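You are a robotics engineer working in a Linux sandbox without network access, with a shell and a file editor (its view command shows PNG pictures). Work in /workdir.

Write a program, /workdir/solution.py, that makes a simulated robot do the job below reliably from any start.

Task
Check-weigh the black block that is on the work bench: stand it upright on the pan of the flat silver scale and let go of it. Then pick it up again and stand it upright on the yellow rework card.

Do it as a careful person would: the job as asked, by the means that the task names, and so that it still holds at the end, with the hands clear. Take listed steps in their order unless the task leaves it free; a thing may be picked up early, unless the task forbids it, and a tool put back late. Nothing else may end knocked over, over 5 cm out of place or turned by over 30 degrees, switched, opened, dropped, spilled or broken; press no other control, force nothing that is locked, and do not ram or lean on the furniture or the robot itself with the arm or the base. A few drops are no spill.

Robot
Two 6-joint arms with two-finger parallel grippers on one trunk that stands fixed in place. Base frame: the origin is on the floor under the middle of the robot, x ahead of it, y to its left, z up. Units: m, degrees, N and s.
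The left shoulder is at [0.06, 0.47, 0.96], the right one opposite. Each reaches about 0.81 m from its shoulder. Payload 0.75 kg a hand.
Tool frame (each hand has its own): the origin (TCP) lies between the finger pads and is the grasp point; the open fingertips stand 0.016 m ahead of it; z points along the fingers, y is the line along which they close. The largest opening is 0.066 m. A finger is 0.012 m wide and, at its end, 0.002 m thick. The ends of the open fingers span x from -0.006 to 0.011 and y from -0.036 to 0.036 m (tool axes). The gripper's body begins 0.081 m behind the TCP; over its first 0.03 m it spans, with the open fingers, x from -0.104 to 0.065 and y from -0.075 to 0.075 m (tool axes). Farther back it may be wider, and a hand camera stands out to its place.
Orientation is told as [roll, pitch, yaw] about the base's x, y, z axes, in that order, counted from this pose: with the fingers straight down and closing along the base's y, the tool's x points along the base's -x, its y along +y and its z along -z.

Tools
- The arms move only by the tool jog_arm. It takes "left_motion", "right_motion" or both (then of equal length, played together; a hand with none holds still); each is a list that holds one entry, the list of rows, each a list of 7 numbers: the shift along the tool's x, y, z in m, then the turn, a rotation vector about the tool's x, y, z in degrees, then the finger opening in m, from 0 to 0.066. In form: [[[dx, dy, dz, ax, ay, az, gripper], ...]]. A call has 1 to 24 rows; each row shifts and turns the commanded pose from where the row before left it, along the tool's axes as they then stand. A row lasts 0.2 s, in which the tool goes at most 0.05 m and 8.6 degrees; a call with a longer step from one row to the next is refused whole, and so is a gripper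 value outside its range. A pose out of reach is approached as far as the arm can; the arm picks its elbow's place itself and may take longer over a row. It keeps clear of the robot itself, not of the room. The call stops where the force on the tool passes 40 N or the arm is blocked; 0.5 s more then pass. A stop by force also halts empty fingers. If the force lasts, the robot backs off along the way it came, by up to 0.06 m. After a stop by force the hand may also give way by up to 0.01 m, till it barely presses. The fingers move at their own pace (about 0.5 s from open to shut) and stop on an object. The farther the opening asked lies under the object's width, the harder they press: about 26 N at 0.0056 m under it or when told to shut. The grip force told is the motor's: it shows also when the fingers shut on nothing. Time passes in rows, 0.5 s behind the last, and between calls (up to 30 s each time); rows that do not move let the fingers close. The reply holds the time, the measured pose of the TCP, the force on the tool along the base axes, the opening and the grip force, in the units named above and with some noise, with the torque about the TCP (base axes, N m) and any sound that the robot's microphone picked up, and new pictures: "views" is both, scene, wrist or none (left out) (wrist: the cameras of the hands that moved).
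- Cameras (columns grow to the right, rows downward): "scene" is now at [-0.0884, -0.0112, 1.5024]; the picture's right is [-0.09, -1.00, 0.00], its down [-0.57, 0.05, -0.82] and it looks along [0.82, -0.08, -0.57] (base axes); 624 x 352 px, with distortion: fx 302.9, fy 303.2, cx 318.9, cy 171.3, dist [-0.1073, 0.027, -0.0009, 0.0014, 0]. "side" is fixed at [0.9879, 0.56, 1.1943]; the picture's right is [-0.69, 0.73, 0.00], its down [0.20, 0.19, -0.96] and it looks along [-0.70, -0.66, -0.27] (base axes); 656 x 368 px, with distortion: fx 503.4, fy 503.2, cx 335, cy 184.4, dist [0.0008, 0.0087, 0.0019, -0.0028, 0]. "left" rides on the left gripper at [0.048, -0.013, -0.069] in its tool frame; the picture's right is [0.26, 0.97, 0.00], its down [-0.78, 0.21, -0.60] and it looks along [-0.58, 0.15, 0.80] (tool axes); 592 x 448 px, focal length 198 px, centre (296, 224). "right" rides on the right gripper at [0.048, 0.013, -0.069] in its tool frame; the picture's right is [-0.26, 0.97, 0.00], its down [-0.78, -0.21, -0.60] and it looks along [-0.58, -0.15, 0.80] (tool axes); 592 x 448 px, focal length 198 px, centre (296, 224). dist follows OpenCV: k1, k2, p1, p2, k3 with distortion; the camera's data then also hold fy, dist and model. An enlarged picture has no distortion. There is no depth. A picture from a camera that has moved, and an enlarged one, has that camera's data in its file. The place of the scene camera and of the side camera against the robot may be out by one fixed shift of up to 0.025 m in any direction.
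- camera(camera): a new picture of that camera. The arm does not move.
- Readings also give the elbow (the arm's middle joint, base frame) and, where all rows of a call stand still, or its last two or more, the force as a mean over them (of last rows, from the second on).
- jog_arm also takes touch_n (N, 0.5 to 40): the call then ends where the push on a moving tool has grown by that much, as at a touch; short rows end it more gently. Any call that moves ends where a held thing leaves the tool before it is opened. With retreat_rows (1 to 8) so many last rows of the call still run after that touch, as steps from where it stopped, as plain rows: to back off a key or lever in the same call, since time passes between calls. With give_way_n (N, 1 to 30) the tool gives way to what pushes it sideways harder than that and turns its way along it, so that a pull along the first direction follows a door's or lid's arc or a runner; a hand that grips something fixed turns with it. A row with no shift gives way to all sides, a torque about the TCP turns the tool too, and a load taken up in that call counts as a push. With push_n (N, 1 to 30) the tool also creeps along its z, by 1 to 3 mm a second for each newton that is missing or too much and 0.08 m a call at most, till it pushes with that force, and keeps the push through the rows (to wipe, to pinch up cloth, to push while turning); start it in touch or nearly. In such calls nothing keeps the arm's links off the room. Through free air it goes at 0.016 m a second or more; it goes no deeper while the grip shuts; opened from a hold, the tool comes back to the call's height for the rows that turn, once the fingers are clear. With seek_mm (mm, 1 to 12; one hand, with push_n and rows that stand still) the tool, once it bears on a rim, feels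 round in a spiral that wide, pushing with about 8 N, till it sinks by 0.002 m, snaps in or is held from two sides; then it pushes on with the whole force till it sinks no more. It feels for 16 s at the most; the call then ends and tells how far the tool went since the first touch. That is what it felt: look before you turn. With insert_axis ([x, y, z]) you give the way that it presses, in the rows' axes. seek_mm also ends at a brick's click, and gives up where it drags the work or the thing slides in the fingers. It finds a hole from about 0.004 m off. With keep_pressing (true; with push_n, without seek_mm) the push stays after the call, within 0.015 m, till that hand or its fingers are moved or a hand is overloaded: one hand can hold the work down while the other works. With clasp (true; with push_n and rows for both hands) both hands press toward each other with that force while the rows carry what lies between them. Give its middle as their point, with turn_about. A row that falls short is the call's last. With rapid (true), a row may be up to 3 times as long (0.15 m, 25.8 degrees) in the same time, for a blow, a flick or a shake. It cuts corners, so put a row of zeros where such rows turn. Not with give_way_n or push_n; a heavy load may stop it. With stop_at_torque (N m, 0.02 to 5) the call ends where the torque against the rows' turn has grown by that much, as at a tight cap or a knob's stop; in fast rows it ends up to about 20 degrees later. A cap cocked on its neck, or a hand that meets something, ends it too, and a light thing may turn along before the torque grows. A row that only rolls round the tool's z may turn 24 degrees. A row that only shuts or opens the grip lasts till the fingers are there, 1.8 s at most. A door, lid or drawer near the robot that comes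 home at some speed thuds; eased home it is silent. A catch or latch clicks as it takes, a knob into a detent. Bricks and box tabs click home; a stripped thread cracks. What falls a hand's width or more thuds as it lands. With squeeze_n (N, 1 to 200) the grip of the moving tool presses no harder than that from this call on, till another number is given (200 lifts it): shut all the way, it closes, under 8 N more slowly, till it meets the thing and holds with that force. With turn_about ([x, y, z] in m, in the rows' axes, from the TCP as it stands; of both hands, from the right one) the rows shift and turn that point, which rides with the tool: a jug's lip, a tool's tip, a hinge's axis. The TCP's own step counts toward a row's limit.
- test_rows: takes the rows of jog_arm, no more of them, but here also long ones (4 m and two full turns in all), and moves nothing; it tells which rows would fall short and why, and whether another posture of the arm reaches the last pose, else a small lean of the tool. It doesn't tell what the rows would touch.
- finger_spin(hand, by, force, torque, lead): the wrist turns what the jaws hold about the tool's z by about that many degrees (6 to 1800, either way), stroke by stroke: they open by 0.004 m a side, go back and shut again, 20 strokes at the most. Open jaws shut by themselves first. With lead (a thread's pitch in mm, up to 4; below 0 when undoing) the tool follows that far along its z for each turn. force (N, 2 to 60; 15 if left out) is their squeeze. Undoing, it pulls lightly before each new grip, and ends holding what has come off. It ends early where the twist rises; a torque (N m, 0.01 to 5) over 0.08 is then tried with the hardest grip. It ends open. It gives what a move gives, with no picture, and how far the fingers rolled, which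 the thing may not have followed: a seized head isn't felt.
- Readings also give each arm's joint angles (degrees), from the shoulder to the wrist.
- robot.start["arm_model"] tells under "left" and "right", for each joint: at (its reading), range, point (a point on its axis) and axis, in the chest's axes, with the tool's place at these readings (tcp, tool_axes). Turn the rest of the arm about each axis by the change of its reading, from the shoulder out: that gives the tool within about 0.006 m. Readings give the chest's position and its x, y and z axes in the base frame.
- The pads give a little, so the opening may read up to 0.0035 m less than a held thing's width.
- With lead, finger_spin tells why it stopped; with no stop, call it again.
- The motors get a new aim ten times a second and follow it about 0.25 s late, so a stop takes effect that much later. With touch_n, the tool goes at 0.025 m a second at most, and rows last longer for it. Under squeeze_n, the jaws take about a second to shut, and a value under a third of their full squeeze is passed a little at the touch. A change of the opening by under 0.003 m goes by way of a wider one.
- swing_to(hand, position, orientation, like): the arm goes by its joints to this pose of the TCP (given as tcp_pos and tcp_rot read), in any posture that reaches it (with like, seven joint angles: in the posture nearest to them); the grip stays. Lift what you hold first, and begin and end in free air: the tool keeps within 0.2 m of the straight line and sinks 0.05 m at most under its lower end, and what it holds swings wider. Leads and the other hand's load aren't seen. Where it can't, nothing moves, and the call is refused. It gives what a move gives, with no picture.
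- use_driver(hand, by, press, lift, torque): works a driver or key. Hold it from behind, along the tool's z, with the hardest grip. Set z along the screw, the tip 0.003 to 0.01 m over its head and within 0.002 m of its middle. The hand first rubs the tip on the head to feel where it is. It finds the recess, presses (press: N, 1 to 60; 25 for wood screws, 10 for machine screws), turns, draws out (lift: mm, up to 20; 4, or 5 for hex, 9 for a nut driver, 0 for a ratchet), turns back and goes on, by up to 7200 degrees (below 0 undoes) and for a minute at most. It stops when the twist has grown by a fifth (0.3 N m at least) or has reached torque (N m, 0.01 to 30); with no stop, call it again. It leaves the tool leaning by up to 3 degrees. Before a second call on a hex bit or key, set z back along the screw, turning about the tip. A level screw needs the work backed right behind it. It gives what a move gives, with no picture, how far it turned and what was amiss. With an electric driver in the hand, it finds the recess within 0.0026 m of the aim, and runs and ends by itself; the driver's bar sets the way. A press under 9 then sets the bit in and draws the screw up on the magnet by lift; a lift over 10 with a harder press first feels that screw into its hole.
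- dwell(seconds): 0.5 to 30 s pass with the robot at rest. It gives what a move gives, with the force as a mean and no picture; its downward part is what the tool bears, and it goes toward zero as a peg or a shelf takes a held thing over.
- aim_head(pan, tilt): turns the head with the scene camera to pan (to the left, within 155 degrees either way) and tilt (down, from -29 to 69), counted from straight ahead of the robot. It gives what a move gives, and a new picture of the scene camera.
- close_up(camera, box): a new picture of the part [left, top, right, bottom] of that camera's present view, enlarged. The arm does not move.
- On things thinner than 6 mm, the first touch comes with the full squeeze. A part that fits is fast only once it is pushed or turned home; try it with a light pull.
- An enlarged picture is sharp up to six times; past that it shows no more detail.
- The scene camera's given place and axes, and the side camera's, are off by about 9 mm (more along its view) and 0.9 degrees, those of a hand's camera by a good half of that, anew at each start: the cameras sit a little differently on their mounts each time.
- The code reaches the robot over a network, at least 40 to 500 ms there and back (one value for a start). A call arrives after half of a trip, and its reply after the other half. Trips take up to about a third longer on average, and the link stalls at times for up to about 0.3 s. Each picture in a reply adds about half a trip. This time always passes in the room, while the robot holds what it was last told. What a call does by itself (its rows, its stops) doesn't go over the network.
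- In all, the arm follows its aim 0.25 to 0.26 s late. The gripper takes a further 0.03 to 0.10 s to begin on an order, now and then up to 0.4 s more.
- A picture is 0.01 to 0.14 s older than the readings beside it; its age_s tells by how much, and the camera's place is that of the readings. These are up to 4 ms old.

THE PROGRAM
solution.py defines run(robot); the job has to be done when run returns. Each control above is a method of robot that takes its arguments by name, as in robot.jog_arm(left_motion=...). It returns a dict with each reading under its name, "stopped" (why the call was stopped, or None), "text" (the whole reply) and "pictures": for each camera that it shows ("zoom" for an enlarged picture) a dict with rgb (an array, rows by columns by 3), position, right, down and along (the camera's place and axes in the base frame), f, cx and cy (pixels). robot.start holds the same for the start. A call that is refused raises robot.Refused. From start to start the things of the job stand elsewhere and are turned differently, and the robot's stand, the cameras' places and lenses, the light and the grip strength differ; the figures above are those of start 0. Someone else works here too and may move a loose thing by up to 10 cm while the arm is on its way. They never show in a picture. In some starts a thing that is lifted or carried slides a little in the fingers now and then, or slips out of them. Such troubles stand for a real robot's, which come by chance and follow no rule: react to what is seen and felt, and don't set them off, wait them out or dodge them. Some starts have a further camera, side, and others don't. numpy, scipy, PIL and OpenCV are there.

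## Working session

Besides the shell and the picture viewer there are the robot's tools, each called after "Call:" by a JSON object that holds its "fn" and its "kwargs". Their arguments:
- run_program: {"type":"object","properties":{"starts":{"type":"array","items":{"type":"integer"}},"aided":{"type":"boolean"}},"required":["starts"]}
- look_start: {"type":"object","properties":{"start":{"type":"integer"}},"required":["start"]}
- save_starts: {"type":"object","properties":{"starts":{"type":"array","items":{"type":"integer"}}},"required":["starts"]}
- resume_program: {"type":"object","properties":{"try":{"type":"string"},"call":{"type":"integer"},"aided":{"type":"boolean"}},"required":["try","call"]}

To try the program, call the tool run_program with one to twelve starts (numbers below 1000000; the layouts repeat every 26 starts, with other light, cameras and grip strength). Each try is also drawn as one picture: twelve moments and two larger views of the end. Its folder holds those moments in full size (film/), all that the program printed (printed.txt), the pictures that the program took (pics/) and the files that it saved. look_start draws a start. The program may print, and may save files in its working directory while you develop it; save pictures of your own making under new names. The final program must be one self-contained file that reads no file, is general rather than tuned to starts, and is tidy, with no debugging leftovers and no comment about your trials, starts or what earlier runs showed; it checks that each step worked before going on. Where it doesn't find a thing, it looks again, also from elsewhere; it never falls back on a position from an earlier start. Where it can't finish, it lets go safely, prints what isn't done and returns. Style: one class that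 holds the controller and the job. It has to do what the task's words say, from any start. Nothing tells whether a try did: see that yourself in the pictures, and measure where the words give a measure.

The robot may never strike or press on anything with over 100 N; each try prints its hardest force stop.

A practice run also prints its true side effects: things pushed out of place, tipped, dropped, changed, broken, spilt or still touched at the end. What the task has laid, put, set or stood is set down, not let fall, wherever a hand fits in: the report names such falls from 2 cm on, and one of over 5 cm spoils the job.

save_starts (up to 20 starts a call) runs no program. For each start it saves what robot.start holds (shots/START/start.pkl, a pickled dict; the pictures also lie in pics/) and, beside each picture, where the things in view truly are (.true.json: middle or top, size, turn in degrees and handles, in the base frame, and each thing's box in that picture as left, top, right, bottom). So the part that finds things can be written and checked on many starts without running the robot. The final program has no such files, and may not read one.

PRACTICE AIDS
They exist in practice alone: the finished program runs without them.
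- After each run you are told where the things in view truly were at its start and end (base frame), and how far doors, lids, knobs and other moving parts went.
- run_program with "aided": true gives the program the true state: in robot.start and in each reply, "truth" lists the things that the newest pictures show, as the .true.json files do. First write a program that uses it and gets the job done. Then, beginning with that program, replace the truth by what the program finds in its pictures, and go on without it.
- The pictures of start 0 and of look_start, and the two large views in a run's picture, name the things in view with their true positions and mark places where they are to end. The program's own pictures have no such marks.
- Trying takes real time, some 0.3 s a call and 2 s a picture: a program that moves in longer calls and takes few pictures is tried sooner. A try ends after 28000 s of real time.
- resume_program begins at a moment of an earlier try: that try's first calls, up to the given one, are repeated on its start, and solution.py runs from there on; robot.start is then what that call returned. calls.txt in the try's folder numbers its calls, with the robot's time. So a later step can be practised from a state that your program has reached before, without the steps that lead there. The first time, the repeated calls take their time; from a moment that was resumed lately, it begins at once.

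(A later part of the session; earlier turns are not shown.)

View /workdir/dev/m0.png

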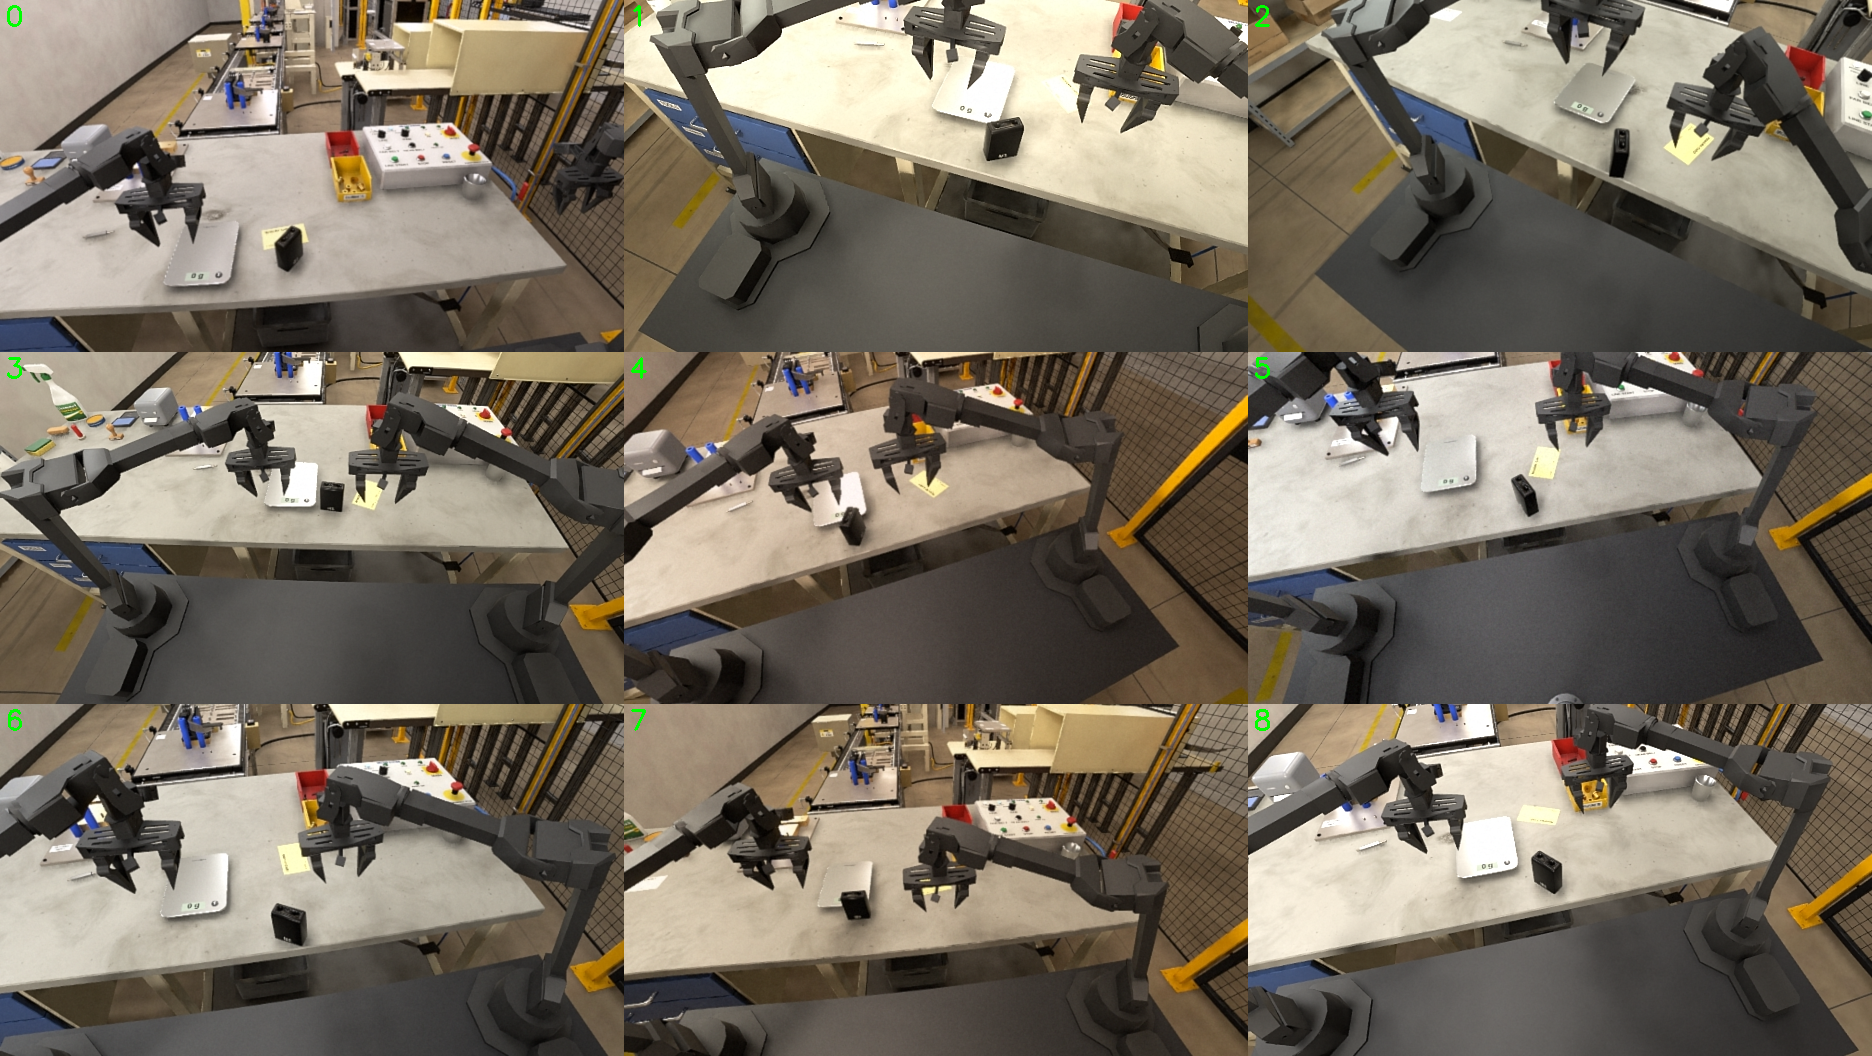

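View /workdir/dev/m1.png

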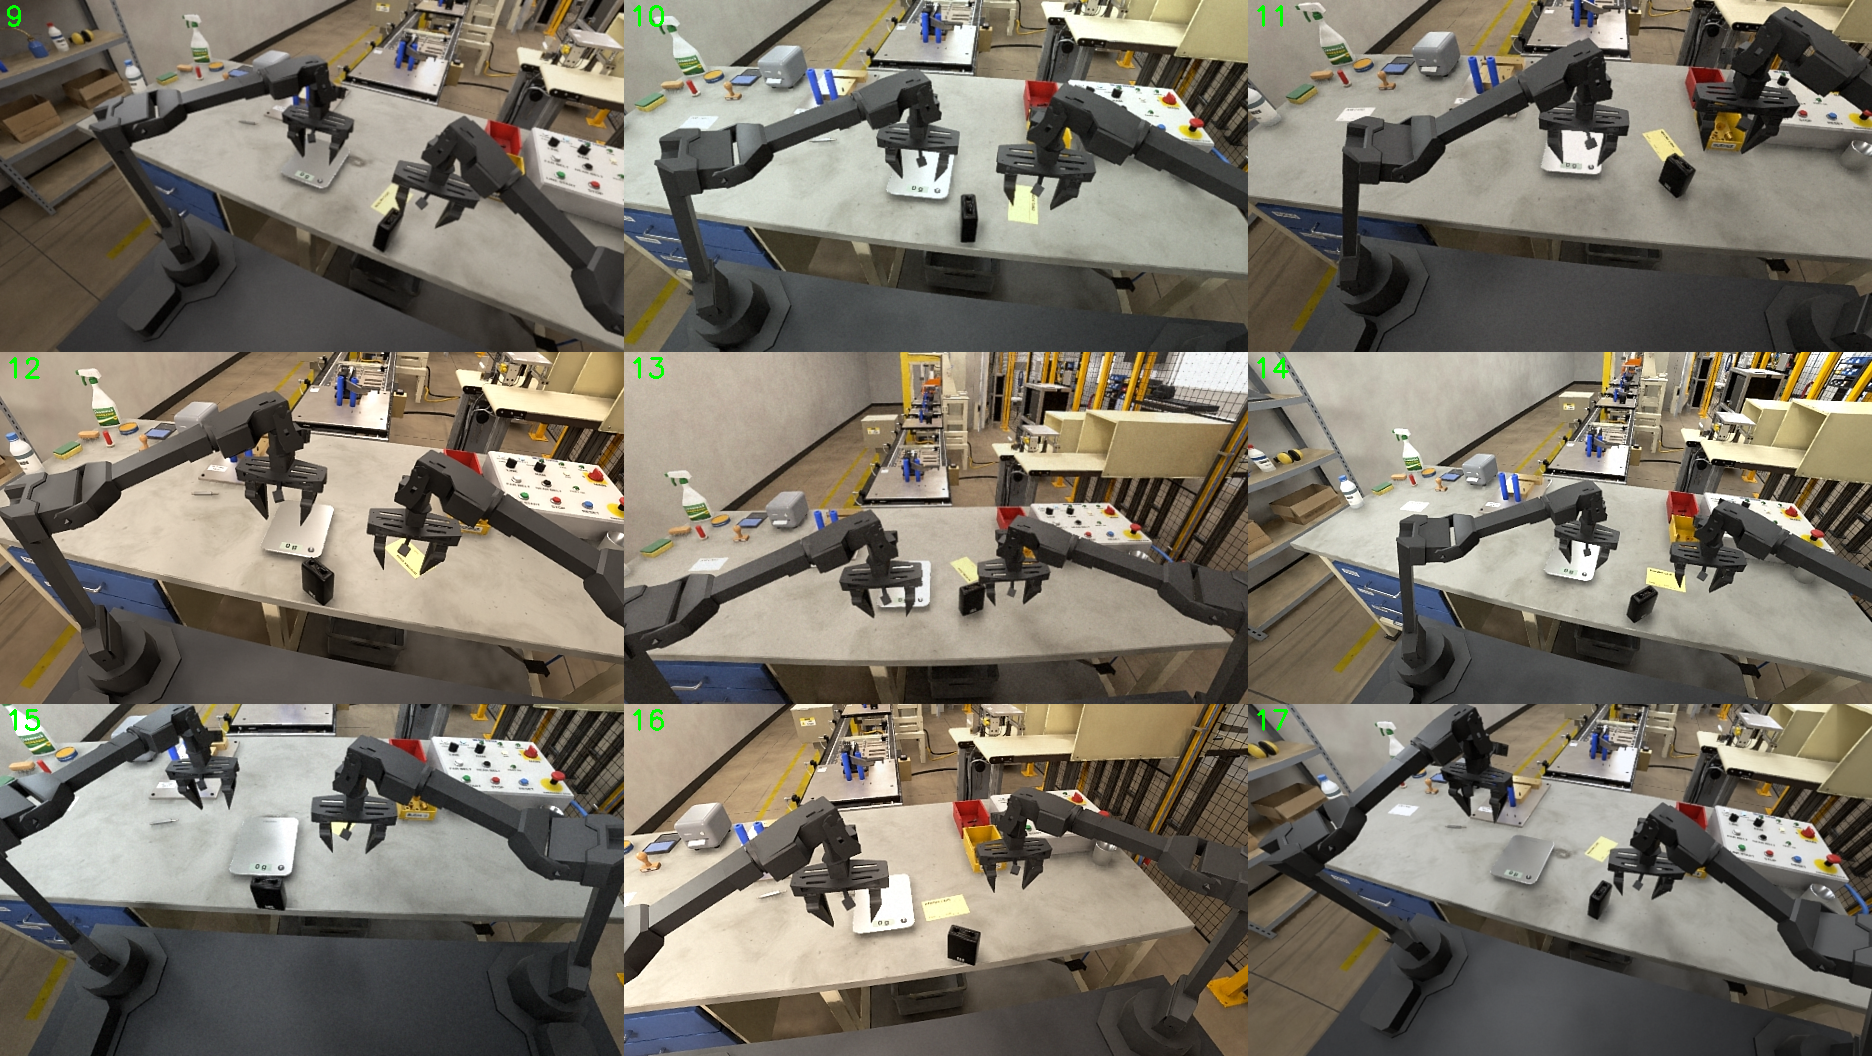

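View /workdir/dev/m2.png

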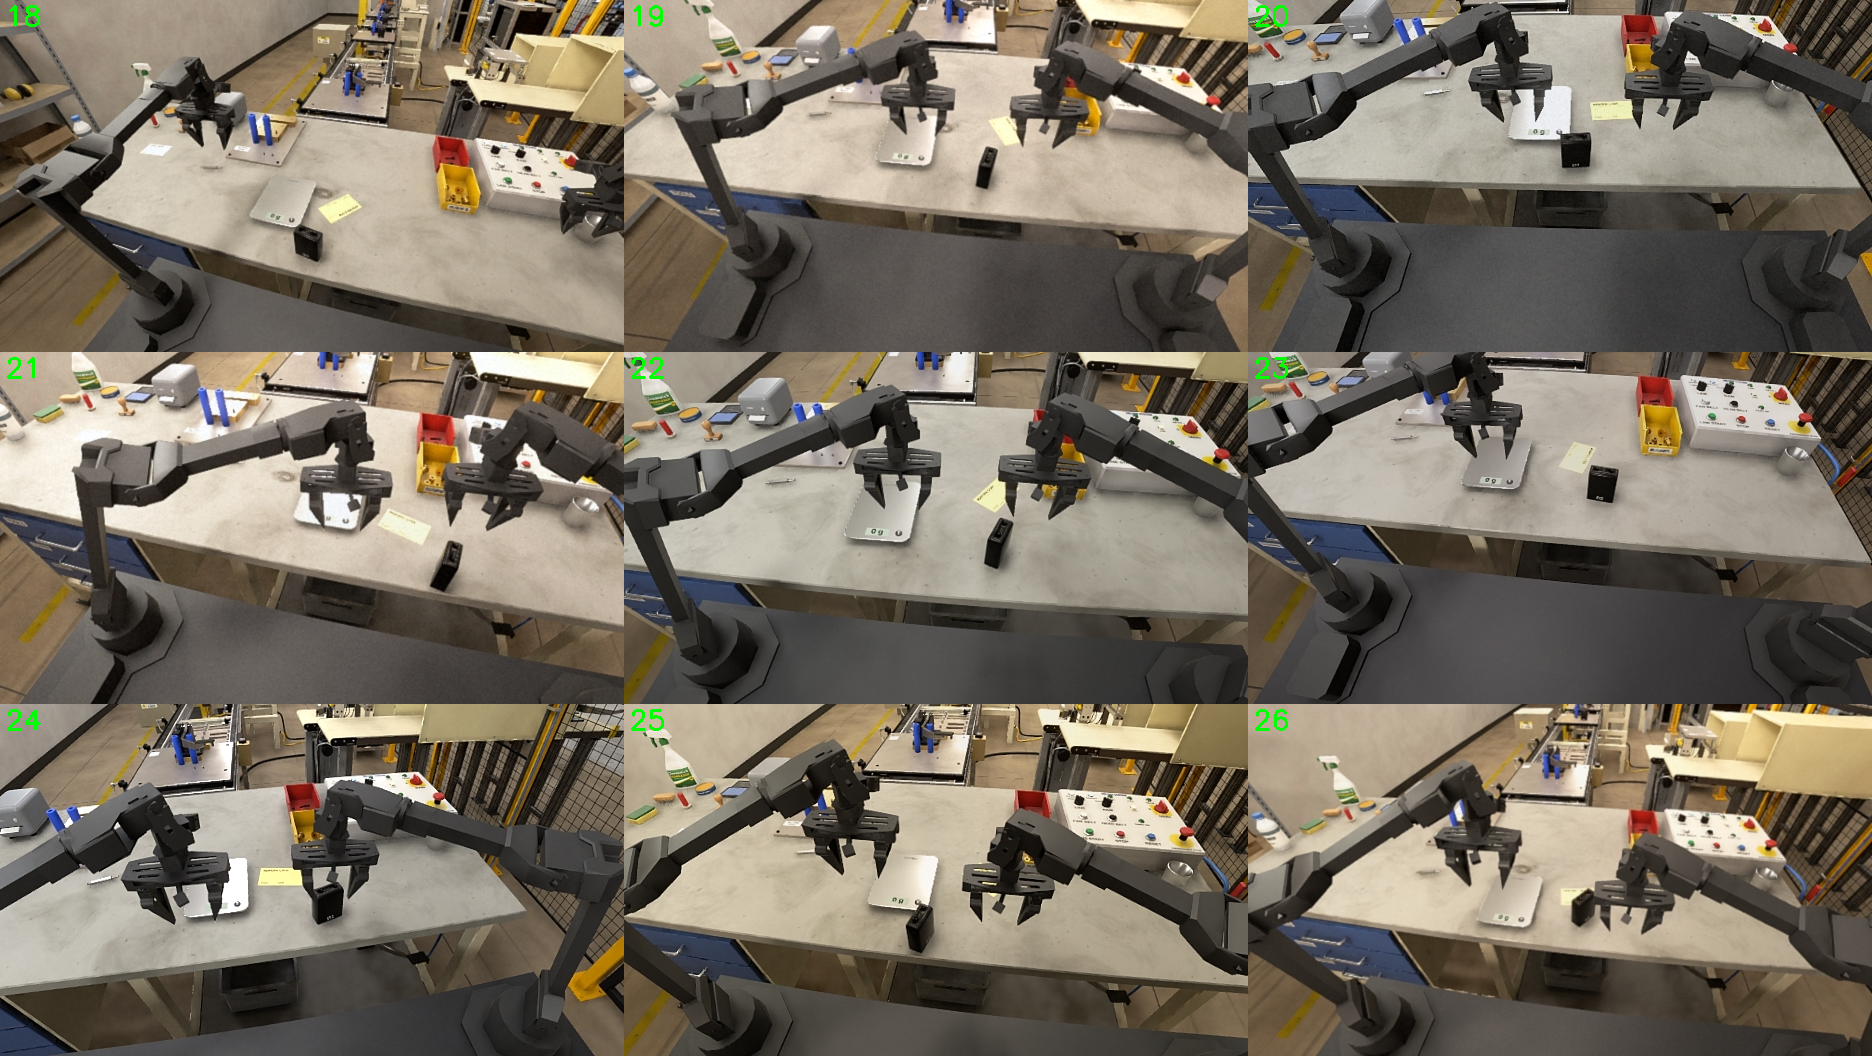

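```bash
cd /workdir && cat > dev/kin.py <<'E'
import numpy as np, pickle, json, glob
from scipy.spatial.transform import Rotation as Rot
R0=np.diag([-1.,1,-1])
def rot_from_reading(rpy): return Rot.from_euler('xyz',rpy,degrees=True).as_matrix()@R0
def tool_rot(head,lean): return Rot.from_euler('ZY',[head,-lean],degrees=True).as_matrix()@R0
SH={'left':np.array([0.06,0.47,0.96]),'right':np.array([0.06,-0.47,0.96])}
UP=np.hypot(0.05955,0.3); UPA=np.degrees(np.arctan2(0.05955,0.3)); FO=0.3; HA=0.1998
def ik(hand,p,R):
    w=p-HA*R[:,2]-SH[hand]
    az=np.degrees(np.arctan2(w[1],w[0])); r=np.hypot(w[0],w[1]); d=np.linalg.norm(w)
    if d>=UP+FO: return None,d
    a=np.degrees(np.arccos((UP**2+d*d-FO**2)/(2*UP*d)))
    bend=180-np.degrees(np.arccos((UP**2+FO**2-d*d)/(2*UP*FO)))
    q2=np.degrees(np.arctan2(r,w[2]))-a-UPA
    q4=bend+UPA
    F=Rot.from_euler('ZY',[az,q2+q4-90],degrees=True).as_matrix()
    # hand frame with x along fingers
    H=np.column_stack([R[:,2],R[:,1],-R[:,0]])
    e=Rot.from_matrix(F.T@H).as_euler('XYX',degrees=True)
    s=-1 if hand=='left' else 1
    return np.array([s*az,q2,0,q4,s*e[0],e[1],s*e[2]]),d
def truth(s):
    T={}
    for f in glob.glob(f'/workdir/shots/{s}/pics/*.true.json'):
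        for t in json.load(open(f))['things']: T[t['name']]=t
    return T
if __name__=='__main__':
    np.set_printoptions(precision=1,suppress=True)
    for s in (0,1,23,39):
        d=pickle.load(open(f'shots/{s}/start.pkl','rb'))
        for h in SH:
            print(ik(h,np.array(d[h+'_tcp_pos']),rot_from_reading(d[h+'_tcp_rot']))[0],d[h+'_joint angles'])
    def ok(h,xy,z,head,lean,dm=0.585):
        q,d=ik(h,np.array([*xy,z]),tool_rot(head,lean))
        return q is not None and d<dm and q[1]<67 and q[5]<120 and abs(q[6])<170 and abs(q[4])<170
    leans=range(0,80,5)
    for s in range(26):
        T=truth(s); b=T['black block']; p=T['parts scale pan']['top']; c=T['rework card']['centre']
        out=f'{s:2d} '
        for h in SH:
            def rng(l): return f'{min(l):2d}-{max(l):2d}' if l else '  -  '
            az=np.degrees(np.arctan2(b['centre'][1]-SH[h][1],b['centre'][0]-SH[h][0]))
            hd=az+((b['yaw']-az+90)%180-90)
            lb=[l for l in leans if ok(h,b['centre'][:2],0.925,hd,l) and ok(h,b['centre'][:2],0.97,hd,l)]
            def anyh(xy,z): return [l for l in leans if any(ok(h,xy,z,hd,l) and ok(h,xy,z+.03,hd,l) for hd in range(-180,180,5))]
            out+=f'| {h}: blk(off {hd-az:4.0f}) {rng(lb)} pan {rng(anyh(p[:2],0.943))} card {rng(anyh(c[:2],0.925))} '
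        print(out)
E
python3 dev/kin.py
```

```text
[38.8 -0.2  0.  86.3 -0.1 94.6 38.8] [38.7, -0.2, 0.0, 86.3, -0.1, 94.6, 38.7]
[-28.5   2.3   0.   92.9  -0.2  86.8 -28.5] [-28.5, 2.3, 0.0, 92.8, -0.2, 86.9, -28.5]
[50.1  7.   0.  77.1 -0.1 96.4 50.1] [50.1, 7.0, 0.0, 77.1, 0.0, 96.5, 50.0]
[52.8 21.7  0.  63.2  0.  95.9 52.8] [52.8, 21.8, 0.0, 63.0, 0.1, 96.0, 52.8]
[40.9  8.8  0.  81.7 -0.1 90.3 40.8] [40.9, 8.7, 0.0, 81.8, -0.1, 90.2, 40.8]
[-33.8   2.4   0.   92.8  -0.1  86.9 -33.8] [-33.8, 2.5, 0.0, 92.7, -0.1, 87.0, -33.8]
[60.6 17.5  0.  64.9 -0.1 98.3 60.6] [60.6, 17.5, 0.0, 64.9, -0.1, 98.3, 60.5]
[-44.3   2.3   0.   88.2  -0.   91.5 -44.3] [-44.3, 2.4, 0.0, 88.2, -0.1, 91.5, -44.3]
 0 | left: blk(off    9) 10-75 pan  0-75 card 25-75 | right: blk(off   89)   -   pan   -   card 50-75 
 1 | left: blk(off   -5)  0-65 pan 10-75 card 65-75 | right: blk(off   60) 40-75 pan   -   card 40-75 
 2 | left: blk(off   72)  0-75 pan  0-75 card 20-75 | right: blk(off  -45) 60-75 pan   -   card 25-75 
 3 | left: blk(off  -46) 30-75 pan 15-75 card 60-75 | right: blk(off   31) 20-75 pan 75-75 card  0-75 
 4 | left: blk(off   27)  0-75 pan 15-75 card   -   | right: blk(off  -87)   -   pan 75-75 card  0-75 
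 5 | left: blk(off   85)  0-75 pan  0-75 card 35-75 | right: blk(off  -39)  0-75 pan   -   card  5-75 
 6 | left: blk(off  -59) 10-75 pan  5-75 card 65-75 | right: blk(off    1)  0-50 pan   -   card 40-75 
 7 | left: blk(off  -53)  0-75 pan 15-75 card 50-75 | right: blk(off   29)   -   pan   -   card 25-75 
 8 | left: blk(off  -76) 75-75 pan 15-75 card 75-75 | right: blk(off  -19)  0-75 pan 45-75 card 30-75 
 9 | left: blk(off   42)  0-75 pan  0-75 card 10-75 | right: blk(off  -76) 75-75 pan   -   card 40-75 
10 | left: blk(off   67)  0-75 pan 15-75 card 50-75 | right: blk(off  -52)  5-75 pan   -   card  0-75 
11 | left: blk(off  -79)   -   pan 25-75 card   -   | right: blk(off    1)  0-50 pan 60-75 card 15-75 
12 | left: blk(off  -69)  0-75 pan  5-75 card 50-75 | right: blk(off   -8) 30-75 pan   -   card 10-75 
13 | left: blk(off  -15) 40-75 pan 25-75 card   -   | right: blk(off   67) 10-75 pan   -   card 45-75 
14 | left: blk(off   16) 15-75 pan 10-75 card 65-75 | right: blk(off   80)  0-75 pan   -   card  5-75 
15 | left: blk(off  -34)  0-75 pan  0-75 card 50-75 | right: blk(off   14) 30-75 pan 70-75 card 30-75 
16 | left: blk(off  -53) 45-75 pan 25-75 card 50-75 | right: blk(off    7)  0-65 pan 60-75 card 10-75 
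17 | left: blk(off   37)  0-75 pan  0-75 card 35-75 | right: blk(off  -79)   -   pan   -   card   -   
18 | left: blk(off  -49)  0-75 pan  0-75 card  5-75 | right: blk(off   11) 40-75 pan   -   card 55-75 
19 | left: blk(off   47) 25-75 pan  0-75 card   -   | right: blk(off  -69)  0-75 pan   -   card 20-75 
20 | left: blk(off  -27)  5-75 pan 20-75 card 65-75 | right: blk(off   37)  5-75 pan 65-75 card 20-75 
21 | left: blk(off   54)   -   pan 15-75 card 45-75 | right: blk(off  -60)  0-75 pan 75-75 card 10-75 
22 | left: blk(off   38) 30-75 pan  0-75 card 65-75 | right: blk(off  -75)  0-75 pan   -   card 30-75 
23 | left: blk(off  -43) 35-75 pan  0-75 card 40-75 | right: blk(off   34) 10-75 pan   -   card 55-75 
24 | left: blk(off  -15) 55-75 pan 30-75 card 65-75 | right: blk(off   66)  0-75 pan   -   card 40-75 
25 | left: blk(off   34)  0-75 pan  5-75 card 50-75 | right: blk(off  -82)   -   pan   -   card 40-75 
```

```bash
cd /workdir && cat > solution.py <<'E'
import numpy as np, pickle
from scipy.spatial.transform import Rotation as Rot
np.set_printoptions(precision=4,suppress=True)
R0=np.diag([-1.,1,-1])
def rr(rpy): return Rot.from_euler('xyz',rpy,degrees=True).as_matrix()@R0
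def tool_rot(head,lean): return Rot.from_euler('ZY',[head,-lean],degrees=True).as_matrix()@R0
SH={'left':np.array([0.06,0.47,0.96]),'right':np.array([0.06,-0.47,0.96])}
class X:
    def __init__(s,robot):
        s.r=robot; s.last=robot.start; s.log=[('start',{},robot.start)]; s.T={}
        s.cmd={h:(np.array(robot.start[h+'_tcp_pos']),rr(robot.start[h+'_tcp_rot'])) for h in SH}
        s.grip={h:0.066 for h in SH}; s.note(robot.start)
    def note(s,r):
        t=r.get('truth') or []
        if isinstance(t,dict): t=t.get('things',[])
        for x in t: s.T[x['name']]=x
    def call(s,name,**k):
        r=getattr(s.r,name)(**k); s.log.append((name,k,r)); s.note(r)
        if 'left_tcp_pos' in r or 'right_tcp_pos' in r: s.last={**s.last,**r}
        return r
    def rows(s,h,p,R,n=None,step=0.03):
        p0,Ra=s.cmd[h]; rv=Rot.from_matrix(Ra.T@R).as_rotvec()
        n=n or int(max(1,np.ceil(np.linalg.norm(p-p0)/step),np.ceil(np.degrees(np.linalg.norm(rv))/8)))
        out=[]
        for i in range(n):
            Ri=Ra@Rot.from_rotvec(rv*i/n).as_matrix()
            out.append([*map(float,Ri.T@(p-p0)/n),*map(float,np.degrees(rv)/n),s.grip[h]])
        s.cmd[h]=(np.array(p),R)
        return out
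    def move(s,h,p,R,tag='',step=0.03,still=0,**k):
        rows=s.rows(h,np.array(p,float),R,step=step)+[[0,0,0,0,0,0,s.grip[h]]]*still
        while rows:
            kk=dict(k)
            if len(rows)>24: kk.pop('views',None)
            r=s.call('jog_arm',**{h+'_motion':[rows[:24]]},**kk); rows=rows[24:]
        s.show(h,tag,r); return r
    def show(s,h,tag,r):
        p,R=s.cmd[h]; pm=np.array(r[h+'_tcp_pos']); Rm=rr(r[h+'_tcp_rot'])
        b=s.T['black block']
        print(tag,'t',r['time'],'pos',pm,'err',(pm-p)*1000,'rot',np.degrees(Rot.from_matrix(Rm@R.T).as_rotvec()).round(1),'F',r[h+'_ft_force'],'w',r[h+'_grip_width'],r[h+'_grasp_force'],r['stopped'],'B',b['centre'],b['yaw'],b['tilt'])
def run(robot):
    x=X(robot)
    try: go(x)
    finally: pickle.dump(x.log,open('log.pkl','wb'))
def go(x):
    a=x.rows('left',np.array([.36,.45,1.11]),tool_rot(0,0),n=14); b=x.rows('right',np.array([.36,-.45,1.11]),tool_rot(0,0),n=14)
    r=x.call('jog_arm',left_motion=[a],right_motion=[b]); print(r['text']); print(r.keys()); x.show('left','park',r); x.show('right','park',r)
    r=x.call('aim_head',pan=7,tilt=47); print(r['text'])
    r=x.call('close_up',camera='scene',box=[200,110,430,240]); print(r['text']); print({k:v for k,v in r['pictures']['zoom'].items() if k!='rgb'},r['pictures']['zoom']['rgb'].shape)
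    h='left'; b=x.T['black block']; c=np.array(b['centre'])
    az=np.degrees(np.arctan2(c[1]-SH[h][1],c[0]-SH[h][0])); hd=az+((b['yaw']-az+90)%180-90)
    lean=40; R=tool_rot(hd,lean); g=np.array([c[0],c[1],0.92])
    x.move(h,g-0.10*R[:,2]+[0,0,.05],R,'pre',views='both')
    x.move(h,g-0.08*R[:,2],R,'pre2',views='wrist')
    x.move(h,g-0.08*R[:,2],R,'pre2 still',still=3,views='none')
    x.move(h,g-0.04*R[:,2],R,'pre3',views='wrist',step=.015)
    x.move(h,g,R,'at',views='both',step=.015)
    x.grip[h]=0; r=x.move(h,g,R,'shut',views='both'); print(r['text'])
    x.move(h,g+[0,0,.06],R,'lift',views='both',step=.015,still=3)
    p=np.array(x.T['parts scale pan']['top']); az=np.degrees(np.arctan2(p[1]-SH[h][1],p[0]-SH[h][0])); R=tool_rot(az,lean)
    x.move(h,p+[0,0,.07+.035],R,'over',views='both',still=3)
    x.call('close_up',camera='scene',box=[200,110,330,200])
    r=x.move(h,p+[0,0,.07-.025],R,'touch',views='both',step=.005,touch_n=4); print(r['text'])
    x.cmd[h]=(np.array(r[h+'_tcp_pos']),rr(r[h+'_tcp_rot']))
    x.move(h,*x.cmd[h],'still',still=3)
    x.grip[h]=0.066; x.move(h,*x.cmd[h],'open',views='both')
    x.move(h,x.cmd[h][0]-0.09*R[:,2],x.cmd[h][1],'back',views='both',step=.015)
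    x.call('close_up',camera='scene',box=[200,110,330,200])
E
```

```text
(no output)
```

Call:
{"fn": "run_program", "kwargs": {"starts": [0], "aided": true}}

```text
start 0: the program ran to its end; ended at 29 s after 17 calls; force stops 0; side effects: none; picture: runs/003_start0/film.png
truly, at the start (base frame, m): black block middle [0.452, 0.044, 0.898], turned 142.0 degrees; parts scale pan top [0.509, 0.28, 0.868], turned -90.0 degrees; rework card middle [0.542, 0.061, 0.85], turned -82.0 degrees; parts scale tare button middle [0.405, 0.225, 0.869], slid to -0.0 (shut 0.0, open 0.002); parts scale middle [0.491, 0.28, 0.859], turned -90.0 degrees; oil cup middle [0.66, -0.57, 0.885], turned -90.0 degrees; air valve lever middle [0.64, -0.759, 0.849], turned to 0.0 degrees (shut 0.0, open 90.0); emergency stop button middle [0.775, -0.612, 0.965], slid to 0.0 (shut 0.0, open 0.007); reset button middle [0.775, -0.515, 0.943], slid to -0.0 (shut 0.0, open 0.004)
truly, at the end (base frame, m): black block middle [0.523, 0.285, 0.916], turned 155.0 degrees; parts scale pan top [0.509, 0.28, 0.868], turned -90.0 degrees; rework card middle [0.542, 0.061, 0.85], turned -82.0 degrees; parts scale middle [0.491, 0.28, 0.859], turned -90.0 degrees; parts scale tare button middle [0.405, 0.225, 0.869], slid to -0.0 (shut 0.0, open 0.002); plug gauge middle [0.587, 0.635, 0.856], turned -78.0 degrees; oil cup middle [0.66, -0.57, 0.885], turned -90.0 degrees; stop button middle [0.775, -0.42, 0.943], slid to -0.0 (shut 0.0, open 0.004); reset button middle [0.775, -0.515, 0.943], slid to -0.0 (shut 0.0, open 0.004)
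truly, parts that move: parts scale tare button slides from 0 (shut) to 2 (open) mm: -0 at the start, -0 to -0 on the way, -0 at the end; air valve lever turns from 0 (shut) to 90 (open) degrees: 0 at the start, 0 to 0 on the way, 0 at the end; emergency stop button slides from 0 (shut) to 7 (open) mm: 0 at the start, 0 to 0 on the way, 0 at the end; reset button slides from 0 (shut) to 4 (open) mm: -0 at the start, -0 to -0 on the way, -0 at the end; stop button slides from 0 (shut) to 4 (open) mm: -0 at the start, -0 to -0 on the way, -0 at the end
: [-0.4, 0.8, 0.3]
right_ft_force: [4.7, -0.7, -2.1]
right_mean force: [4.1, -0.16, -2.38]
right_ft_torque: [0.07, -0.15, 0.04]
right_grip_width: 0.0659
right_grasp_force: 0.0
right_joint angles: [4.1, -9.6, 0.0, 92.0, -0.3, 98.5, 3.8]
right_elbow: [0.068, -0.469, 1.2661]
left joints allow a turn about the tool's z of: [200.0, -150.0]
chest position: [-0.0001, -0.0, 0.9601]
chest axes: [[1.0, 0.0, 0.0001], [0.0, 1.0, 0.0], [-0.0001, 0.0, 1.0]]
head pan, tilt: [7.1, 47.1]
lift t 18.1 pos [0.4481 0.0458 0.9496] err [ -3.9   1.8 -30.4] rot [ 2.4  2.3 -0.2] F [-1.4, 1.3, -12.7] w 0.0371 26.1 None B [0.465, 0.054, 0.926] 141.0 3
over t 21.5 pos [0.5091 0.2801 0.9555] err [  0.1   0.1 -17.5] rot [ 0.6  2.3 -0. ] F [17.6, -7.6, -3.7] w 0.0371 25.3 None B [0.522, 0.284, 0.931] 156.0 2
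touch t 23.8 pos [0.508  0.2804 0.9494] err [-1.   0.4 36.4] rot [ 0.   1.3 -0. ] F [-0.3, 0.2, 0.1] w 0.0371 26.1 stopped in row 5 (left hand): the force on the tool changed by as much as was asked; the commanded pose now lies on the row's line, as far along as the tool got B [0.522, 0.285, 0.926] 157.0 2
time: 23.8
left_tcp_pos: [0.508, 0.2804, 0.9494]
left_tcp_rot: [-0.6, -38.8, -22.6]
left_ft_force: [-0.3, 0.2, 0.1]
left_ft_torque: [0.11, 0.22, 0.02]
left_grip_width: 0.0371
left_grasp_force: 26.1
left_joint angles: [22.7, 7.6, 0.0, 111.2, 1.5, 22.5, -1.3]
left_elbow: [0.1511, 0.4321, 1.25]
right_tcp_pos: [0.362, -0.4492, 1.1071]
right_tcp_rot: [-0.4, 0.6, 0.3]
right_ft_force: [-0.5, 0.8, -0.2]
right_ft_torque: [-0.03, 0.01, -0.03]
right_grip_width: 0.0659
right_grasp_force: 0.0
right_joint angles: [4.2, -9.8, 0.0, 91.9, -0.4, 98.5, 3.8]
right_elbow: [0.068, -0.469, 1.2661]
left joints allow a turn about the tool's z of: [170.0, -170.0]
chest position: [0.0001, -0.0, 0.9601]
chest axes: [[1.0, 0.0, -0.0001], [0.0, 1.0, 0.0], [0.0001, 0.0, 1.0]]
head pan, tilt: [7.1, 47.1]
stopped in row 5 (left hand): the force on the tool changed by as much as was asked; the commanded pose now lies on the row's line, as far along as the tool got
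still t 25.5 pos [0.5091 0.2804 0.95  ] err [1.1 0.  0.6] rot [ 0.1 -0.6 -0.1] F [6.1, -1.2, 2.9] w 0.0367 25.6 None B [0.523, 0.285, 0.926] 157.0 2
open t 26.6 pos [0.5098 0.28   0.9504] err [ 1.8 -0.4  1. ] rot [-0.1 -0.8 -0.1] F [8.1, -2.5, 2.6] w 0.0659 0.2 None B [0.523, 0.285, 0.916] 155.0 0
back t 28.7 pos [0.4559 0.3012 1.0159] err [ 1.1771 -1.7449 -2.444 ] rot [-0.1 -0.8 -0.2] F [14.0, -5.6, 1.1] w 0.0659 0.0 None B [0.523, 0.285, 0.916] 155.0 0
```

```bash
cd /workdir && ls -R runs/003_start0 | head -70; cat runs/003_start0/printed.txt | cut -c1-400 | head -120; cat runs/003_start0/calls.txt | cut -c1-200
```

```text
runs/003_start0:
calls.txt
film
film.png
log.pkl
pics
printed.txt
solution.py

runs/003_start0/film:
00_0s.png
01_5s.png
02_9s.png
03_14s.png
04_16s.png
05_18s.png
06_18s.png
07_21s.png
08_24s.png
09_27s.png
10_29s.png
11_29s.png

runs/003_start0/pics:
000_left.json
000_left.png
000_right.json
000_right.png
000_scene.json
000_scene.png
000_side.json
000_side.png
002_scene.json
002_scene.png
003_zoom.json
003_zoom.png
004_left.json
004_left.png
004_scene.json
004_scene.png
005_left.json
005_left.png
007_left.json
007_left.png
008_left.json
008_left.png
008_scene.json
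008_scene.png
009_left.json
009_left.png
009_scene.json
009_scene.png
010_left.json
010_left.png
010_scene.json
010_scene.png
011_left.json
011_left.png
011_scene.json
011_scene.png
012_zoom.json
012_zoom.png
013_left.json
013_left.png
013_scene.json
013_scene.png
015_left.json
015_left.png
015_scene.json
015_scene.png
time: 3.5
left_tcp_pos: [0.3615, 0.4487, 1.1017]
left_tcp_rot: [-0.6, 1.0, 0.2]
left_ft_force: [5.4, -0.5, -4.2]
left_ft_torque: [0.04, -0.48, 0.04]
left_grip_width: 0.0659
left_grasp_force: 0.0
left_joint angles: [3.7, -9.8, 0.0, 92.9, 0.6, 97.9, 3.9]
left_elbow: [0.068, 0.47, 1.2661]
right_tcp_pos: [0.3619, -0.4502, 1.1025]
right_tcp_rot: [-0.4, 1.3, 0.1]
right_ft_force: [-0.2, -0.2, -8.3]
right_ft_torque: [0.13, -0.28, 0.01]
right_grip_width: 0.0659
right_grasp_force: 0.1
right_joint angles: [4.0, -9.4, 0.0, 92.4, -0.3, 98.4, 3.7]
right_elbow: [0.07, -0.469, 1.2659]
left joints allow a turn about the tool's z of: [170.0, -170.0]
right joints allow a turn about the tool's z of: [170.0, -180.0]
chest position: [-0.0, -0.0, 0.9601]
chest axes: [[1.0, 0.0, 0.0], [0.0, 1.0, 0.0], [0.0, 0.0, 1.0]]
head pan, tilt: [-5.4, 34.9]
dict_keys(['stopped', 'text', 'time', 'left_tcp_pos', 'left_tcp_rot', 'left_ft_force', 'left_ft_torque', 'left_grip_width', 'left_grasp_force', 'left_joint angles', 'left_elbow', 'right_tcp_pos', 'right_tcp_rot', 'right_ft_force', 'right_ft_torque', 'right_grip_width', 'right_grasp_force', 'right_joint angles', 'right_elbow', "left joints allow a turn about the tool's z of", "right joints allow a 
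park t 3.5 pos [0.3615 0.4487 1.1017] err [ 1.5 -1.3 -8.3] rot [-0.6  1.   0.2] F [5.4, -0.5, -4.2] w 0.0659 0.0 None B [0.452, 0.044, 0.898] 142.0 0
park t 3.5 pos [ 0.3619 -0.4502  1.1025] err [ 1.9 -0.2 -7.5] rot [-0.4  1.3  0.1] F [-0.2, -0.2, -8.3] w 0.0659 0.1 None B [0.452, 0.044, 0.898] 142.0 0
time: 4.8
left_tcp_pos: [0.3614, 0.449, 1.1019]
left_tcp_rot: [-0.6, 1.0, 0.2]
left_ft_force: [3.8, -1.0, -4.4]
left_ft_torque: [0.07, -0.42, 0.04]
left_grip_width: 0.0659
left_grasp_force: 0.1
left_joint angles: [3.5, -9.8, 0.0, 92.9, 0.7, 97.9, 3.8]
left_elbow: [0.068, 0.47, 1.2661]
right_tcp_pos: [0.3622, -0.4496, 1.1033]
right_tcp_rot: [-0.4, 1.2, 0.2]
right_ft_force: [1.9, -1.2, -7.9]
right_ft_torque: [0.14, -0.35, 0.05]
right_grip_width: 0.0659
right_grasp_force: 0.0
right_joint angles: [4.1, -9.4, 0.0, 92.3, -0.3, 98.4, 3.8]
right_elbow: [0.07, -0.469, 1.2659]
chest position: [-0.0, -0.0, 0.9601]
chest axes: [[1.0, 0.0, 0.0], [0.0, 1.0, 0.0], [0.0, 0.0, 1.0]]
head pan, tilt: [7.1, 47.1]
2.64 times; it has an f, cx and cy of its own
{'position': array([-0.1025,  0.0129,  1.4784]), 'right': array([ 0.1229, -0.9924,  0.    ]), 'down': array([-0.7268, -0.09  , -0.6809]), 'along': array([ 0.6758,  0.0837, -0.7323]), 'f': 798.2, 'cx': 323.4, 'cy': 164.7, 'age_s': 0.041} (350, 624, 3)
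pre t 8.6 pos [0.3989 0.0879 1.0438] err [-2.4476  4.326  -2.8044] rot [0.6 0.4 0.2] F [-8.4, 12.6, -3.4] w 0.0659 0.1 None B [0.452, 0.044, 0.898] 142.0 0
pre2 t 10.1 pos [0.4106 0.0729 0.9884] err [-0.8781 -2.7592  7.1164] rot [-0.4 -0.3 -0.1] F [1.2, -3.4, 7.9] w 0.0659 0.0 None B [0.452, 0.044, 0.898] 142.0 0
pre2 still t 11.7 pos [0.4107 0.0729 0.987 ] err [-0.7781 -2.7592  5.7164] rot [-0.3 -0.3 -0.2] F [2.1, -2.7, 6.5] w 0.0659 0.0 None B [0.452, 0.044, 0.898] 142.0 0
pre3 t 13.0 pos [0.4257 0.0628 0.9508] err [-6.0391  2.9704  0.1582] rot [ 0.2  0.3 -0.2] F [-11.6, 12.2, -1.5] w 0.0659 0.0 None B [0.458, 0.043, 0.898] 142.0 0
at t 14.4 pos [0.4478 0.0465 0.921 ] err [-4.2  2.5  1. ] rot [ 0.4  0.3 -0. ] F [-12.0, 12.0, 1.7] w 0.0659 0.1 None B [0.46, 0.043, 0.898] 142.0 0
shut t 15.8 pos [0.4489 0.0454 0.9215] err [-3.1  1.4  1.5] rot [ 0.1  0.1 -0.4] F [-7.9, 9.1, 0.5] w 0.0371 26.2 None B [0.468, 0.054, 0.898] 142.0 0
time: 15.8
left_tcp_pos: [0.4489, 0.0454, 0.9215]
left_tcp_rot: [0.0, -39.9, -38.4]
left_ft_force: [-7.9, 9.1, 0.5]
left_mean force: [-9.35, 9.35, 1.77]
left_ft_torque: [0.05, -0.09, 0.02]
left_grip_width: 0.0371
left_grasp_force: 26.2
left_joint angles: [50.1, 25.0, 0.0, 91.1, -17.5, 25.7, 24.8]
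left_elbow: [0.176, 0.3309, 1.2069]
right_tcp_pos: [0.3624, -0.4493, 1.1061]
right_tcp_rot: [-0.4, 0.8, 0.3]
right_ft_force: [4.7, -0.7, -2.1]
right_mean force: [4.1, -0.16, -2.38]
right_ft_torque: [0.07, -0.15, 0.04]
right_grip_width: 0.0659
right_grasp_force: 0.0
right_joint angles: [4.1, -9.6, 0.0, 92.0, -0.3, 98.5, 3.8]
right_elbow: [0.068, -0.469, 1.2661]
left joints allow a turn about the tool's z of: [200.0, -150.0]
chest position: [-0.0001, -0.0, 0.9601]
chest axes: [[1.0, 0.0, 0.0001], [0.0, 1.0, 0.0], [-0.0001, 0.0, 1.0]]
head pan, tilt: [7.1, 47.1]
lift t 18.1 pos [0.4481 0.0458 0.9496] err [ -3.9   1.8 -30.4] rot [ 2.4  2.3 -0.2] F [-1.4, 1.3, -12.7] w 0.0371 26.1 None B [0.465, 0.054, 0.926] 141.0 3
over t 21.5 pos [0.5091 0.2801 0.9555] err [  0.1   0.1 -17.5] rot [ 0.6  2.3 -0. ] F [17.6, -7.6, -3.7] w 0.0371 25.3 None B [0.522, 0.284, 0.931] 156.0 2
touch t 23.8 pos [0.508  0.2804 0.9494] err [-1.   0.4 36.4] rot [ 0.   1.3 -0. ] F [-0.3, 0.2, 0.1] w 0.0371 26.1 stopped in row 5 (left hand): the force on the tool changed by as much as was asked; the commanded pose now lies on the row's line, as far along as the tool got B [0.522, 0.285, 0.926] 157.0 2
time: 23.8
left_tcp_pos: [0.508, 0.2804, 0.9494]
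left_tcp_rot: [-0.6, -38.8, -22.6]
left_ft_force: [-0.3, 0.2, 0.1]
left_ft_torque: [0.11, 0.22, 0.02]
left_grip_width: 0.0371
left_grasp_force: 26.1
left_joint angles: [22.7, 7.6, 0.0, 111.2, 1.5, 22.5, -1.3]
left_elbow: [0.1511, 0.4321, 1.25]
right_tcp_pos: [0.362, -0.4492, 1.1071]
right_tcp_rot: [-0.4, 0.6, 0.3]
right_ft_force: [-0.5, 0.8, -0.2]
right_ft_torque: [-0.03, 0.01, -0.03]
right_grip_width: 0.0659
right_grasp_force: 0.0
right_joint angles: [4.2, -9.8, 0.0, 91.9, -0.4, 98.5, 3.8]
right_elbow: [0.068, -0.469, 1.2661]
left joints allow a turn about the tool's z of: [170.0, -170.0]
chest position: [0.0001, -0.0, 0.9601]
chest axes: [[1.0, 0.0, -0.0001], [0.0, 1.0, 0.0], [0.0001, 0.0, 1.0]]
head pan, tilt: [7.1, 47.1]
stopped in row 5 (left hand): the force on the tool changed by as much as was asked; the commanded pose now lies on the row's line, as far along as the tool got
still t 25.5 pos [0.5091 0.2804 0.95  ] err [1.1 0.  0.6] rot [ 0.1 -0.6 -0.1] F [6.1, -1.2, 2.9] w 0.0367 25.6 None B [0.523, 0.285, 0.926] 157.0 2
open t 26.6 pos [0.5098 0.28   0.9504] err [ 1.8 -0.4  1. ] rot [-0.1 -0.8 -0.1] F [8.1, -2.5, 2.6] w 0.0659 0.2 None B [0.523, 0.285, 0.916] 155.0 0
back t 28.7 pos [0.4559 0.3012 1.0159] err [ 1.1771 -1.7449 -2.444 ] rot [-0.1 -0.8 -0.2] F [14.0, -5.6, 1.1] w 0.0659 0.0 None B [0.523, 0.285, 0.916] 155.0 0
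1 3.5 s jog_arm
2 4.8 s aim_head
3 5.1 s close_up
4 8.6 s jog_arm
5 10.1 s jog_arm
6 11.7 s jog_arm
7 13.0 s jog_arm
8 14.4 s jog_arm
9 15.8 s jog_arm
10 18.1 s jog_arm
11 21.5 s jog_arm
12 21.9 s close_up
13 23.8 s jog_arm
14 25.5 s jog_arm
15 26.6 s jog_arm
16 28.7 s jog_arm
17 29.2 s close_up
```

View /workdir/runs/003_start0/film.png

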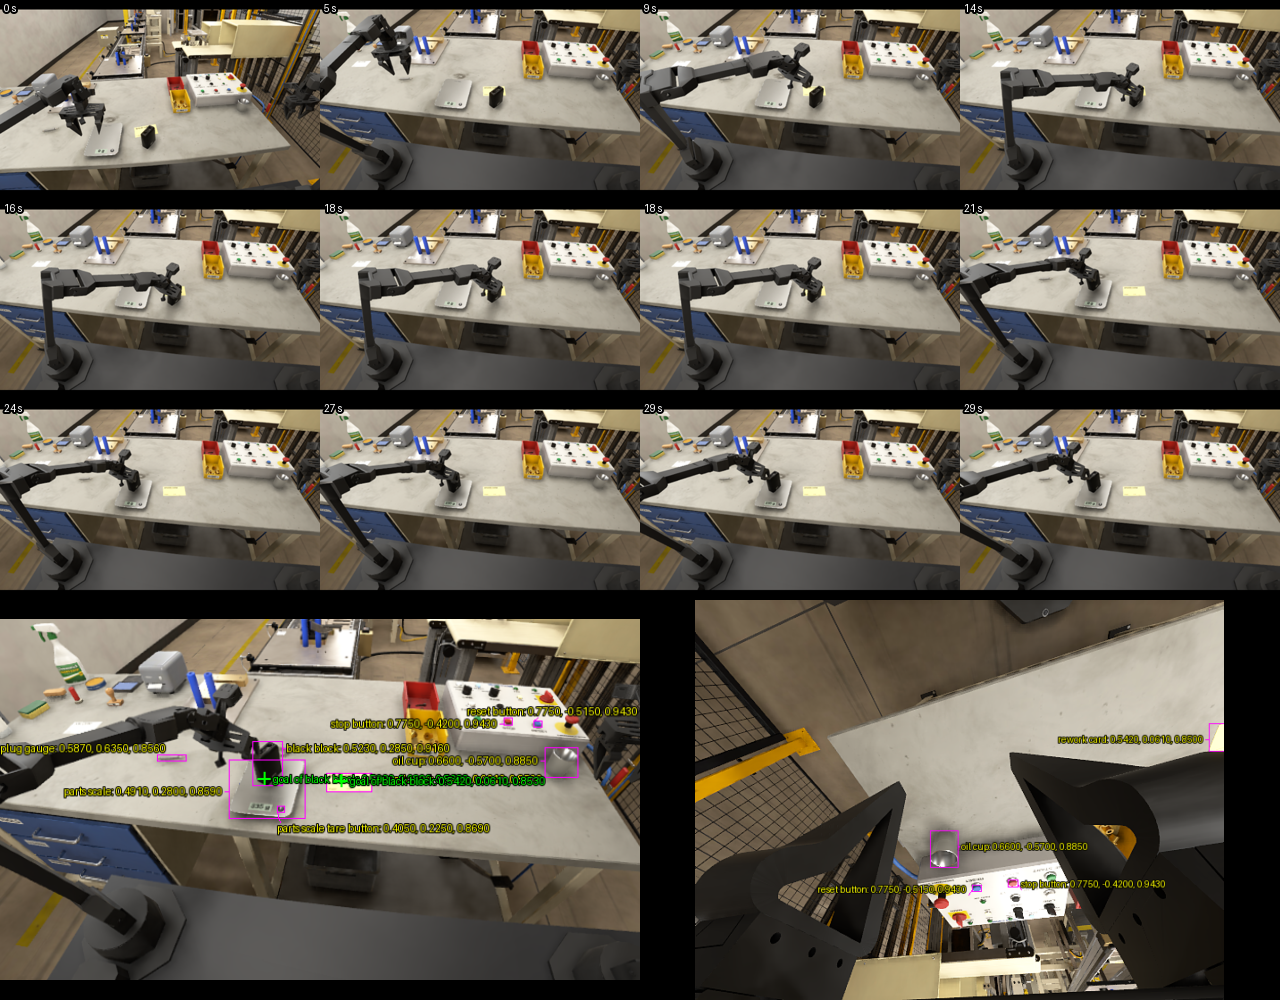

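```bash
cd /workdir && cat > dev/sheet.py <<'E'
import sys,cv2,numpy as np,glob
# usage: sheet.py out cols files...
out,cols=sys.argv[1],int(sys.argv[2]); ims=[]
for f in sys.argv[3:]:
    im=cv2.imread(f); c=np.zeros((448,624,3),np.uint8); s=min(1,624/im.shape[1],448/im.shape[0])
    if s<1: im=cv2.resize(im,None,fx=s,fy=s,interpolation=cv2.INTER_AREA)
    c[:im.shape[0],:im.shape[1]]=im[:448,:624]; cv2.putText(c,'/'.join(f.split('/')[-3::2]),(5,440),0,0.6,(0,255,0),2); ims.append(c)
while len(ims)%cols: ims.append(np.zeros_like(ims[0]))
cv2.imwrite(out,np.vstack([np.hstack(ims[i:i+cols]) for i in range(0,len(ims),cols)]))
E
P=runs/003_start0/pics; python3 dev/sheet.py dev/s.png 3 $P/004_left.png $P/005_left.png $P/007_left.png $P/008_left.png $P/009_left.png $P/011_left.png $P/003_zoom.png $P/012_zoom.png $P/017_zoom.png
```

```text
(no output)
```

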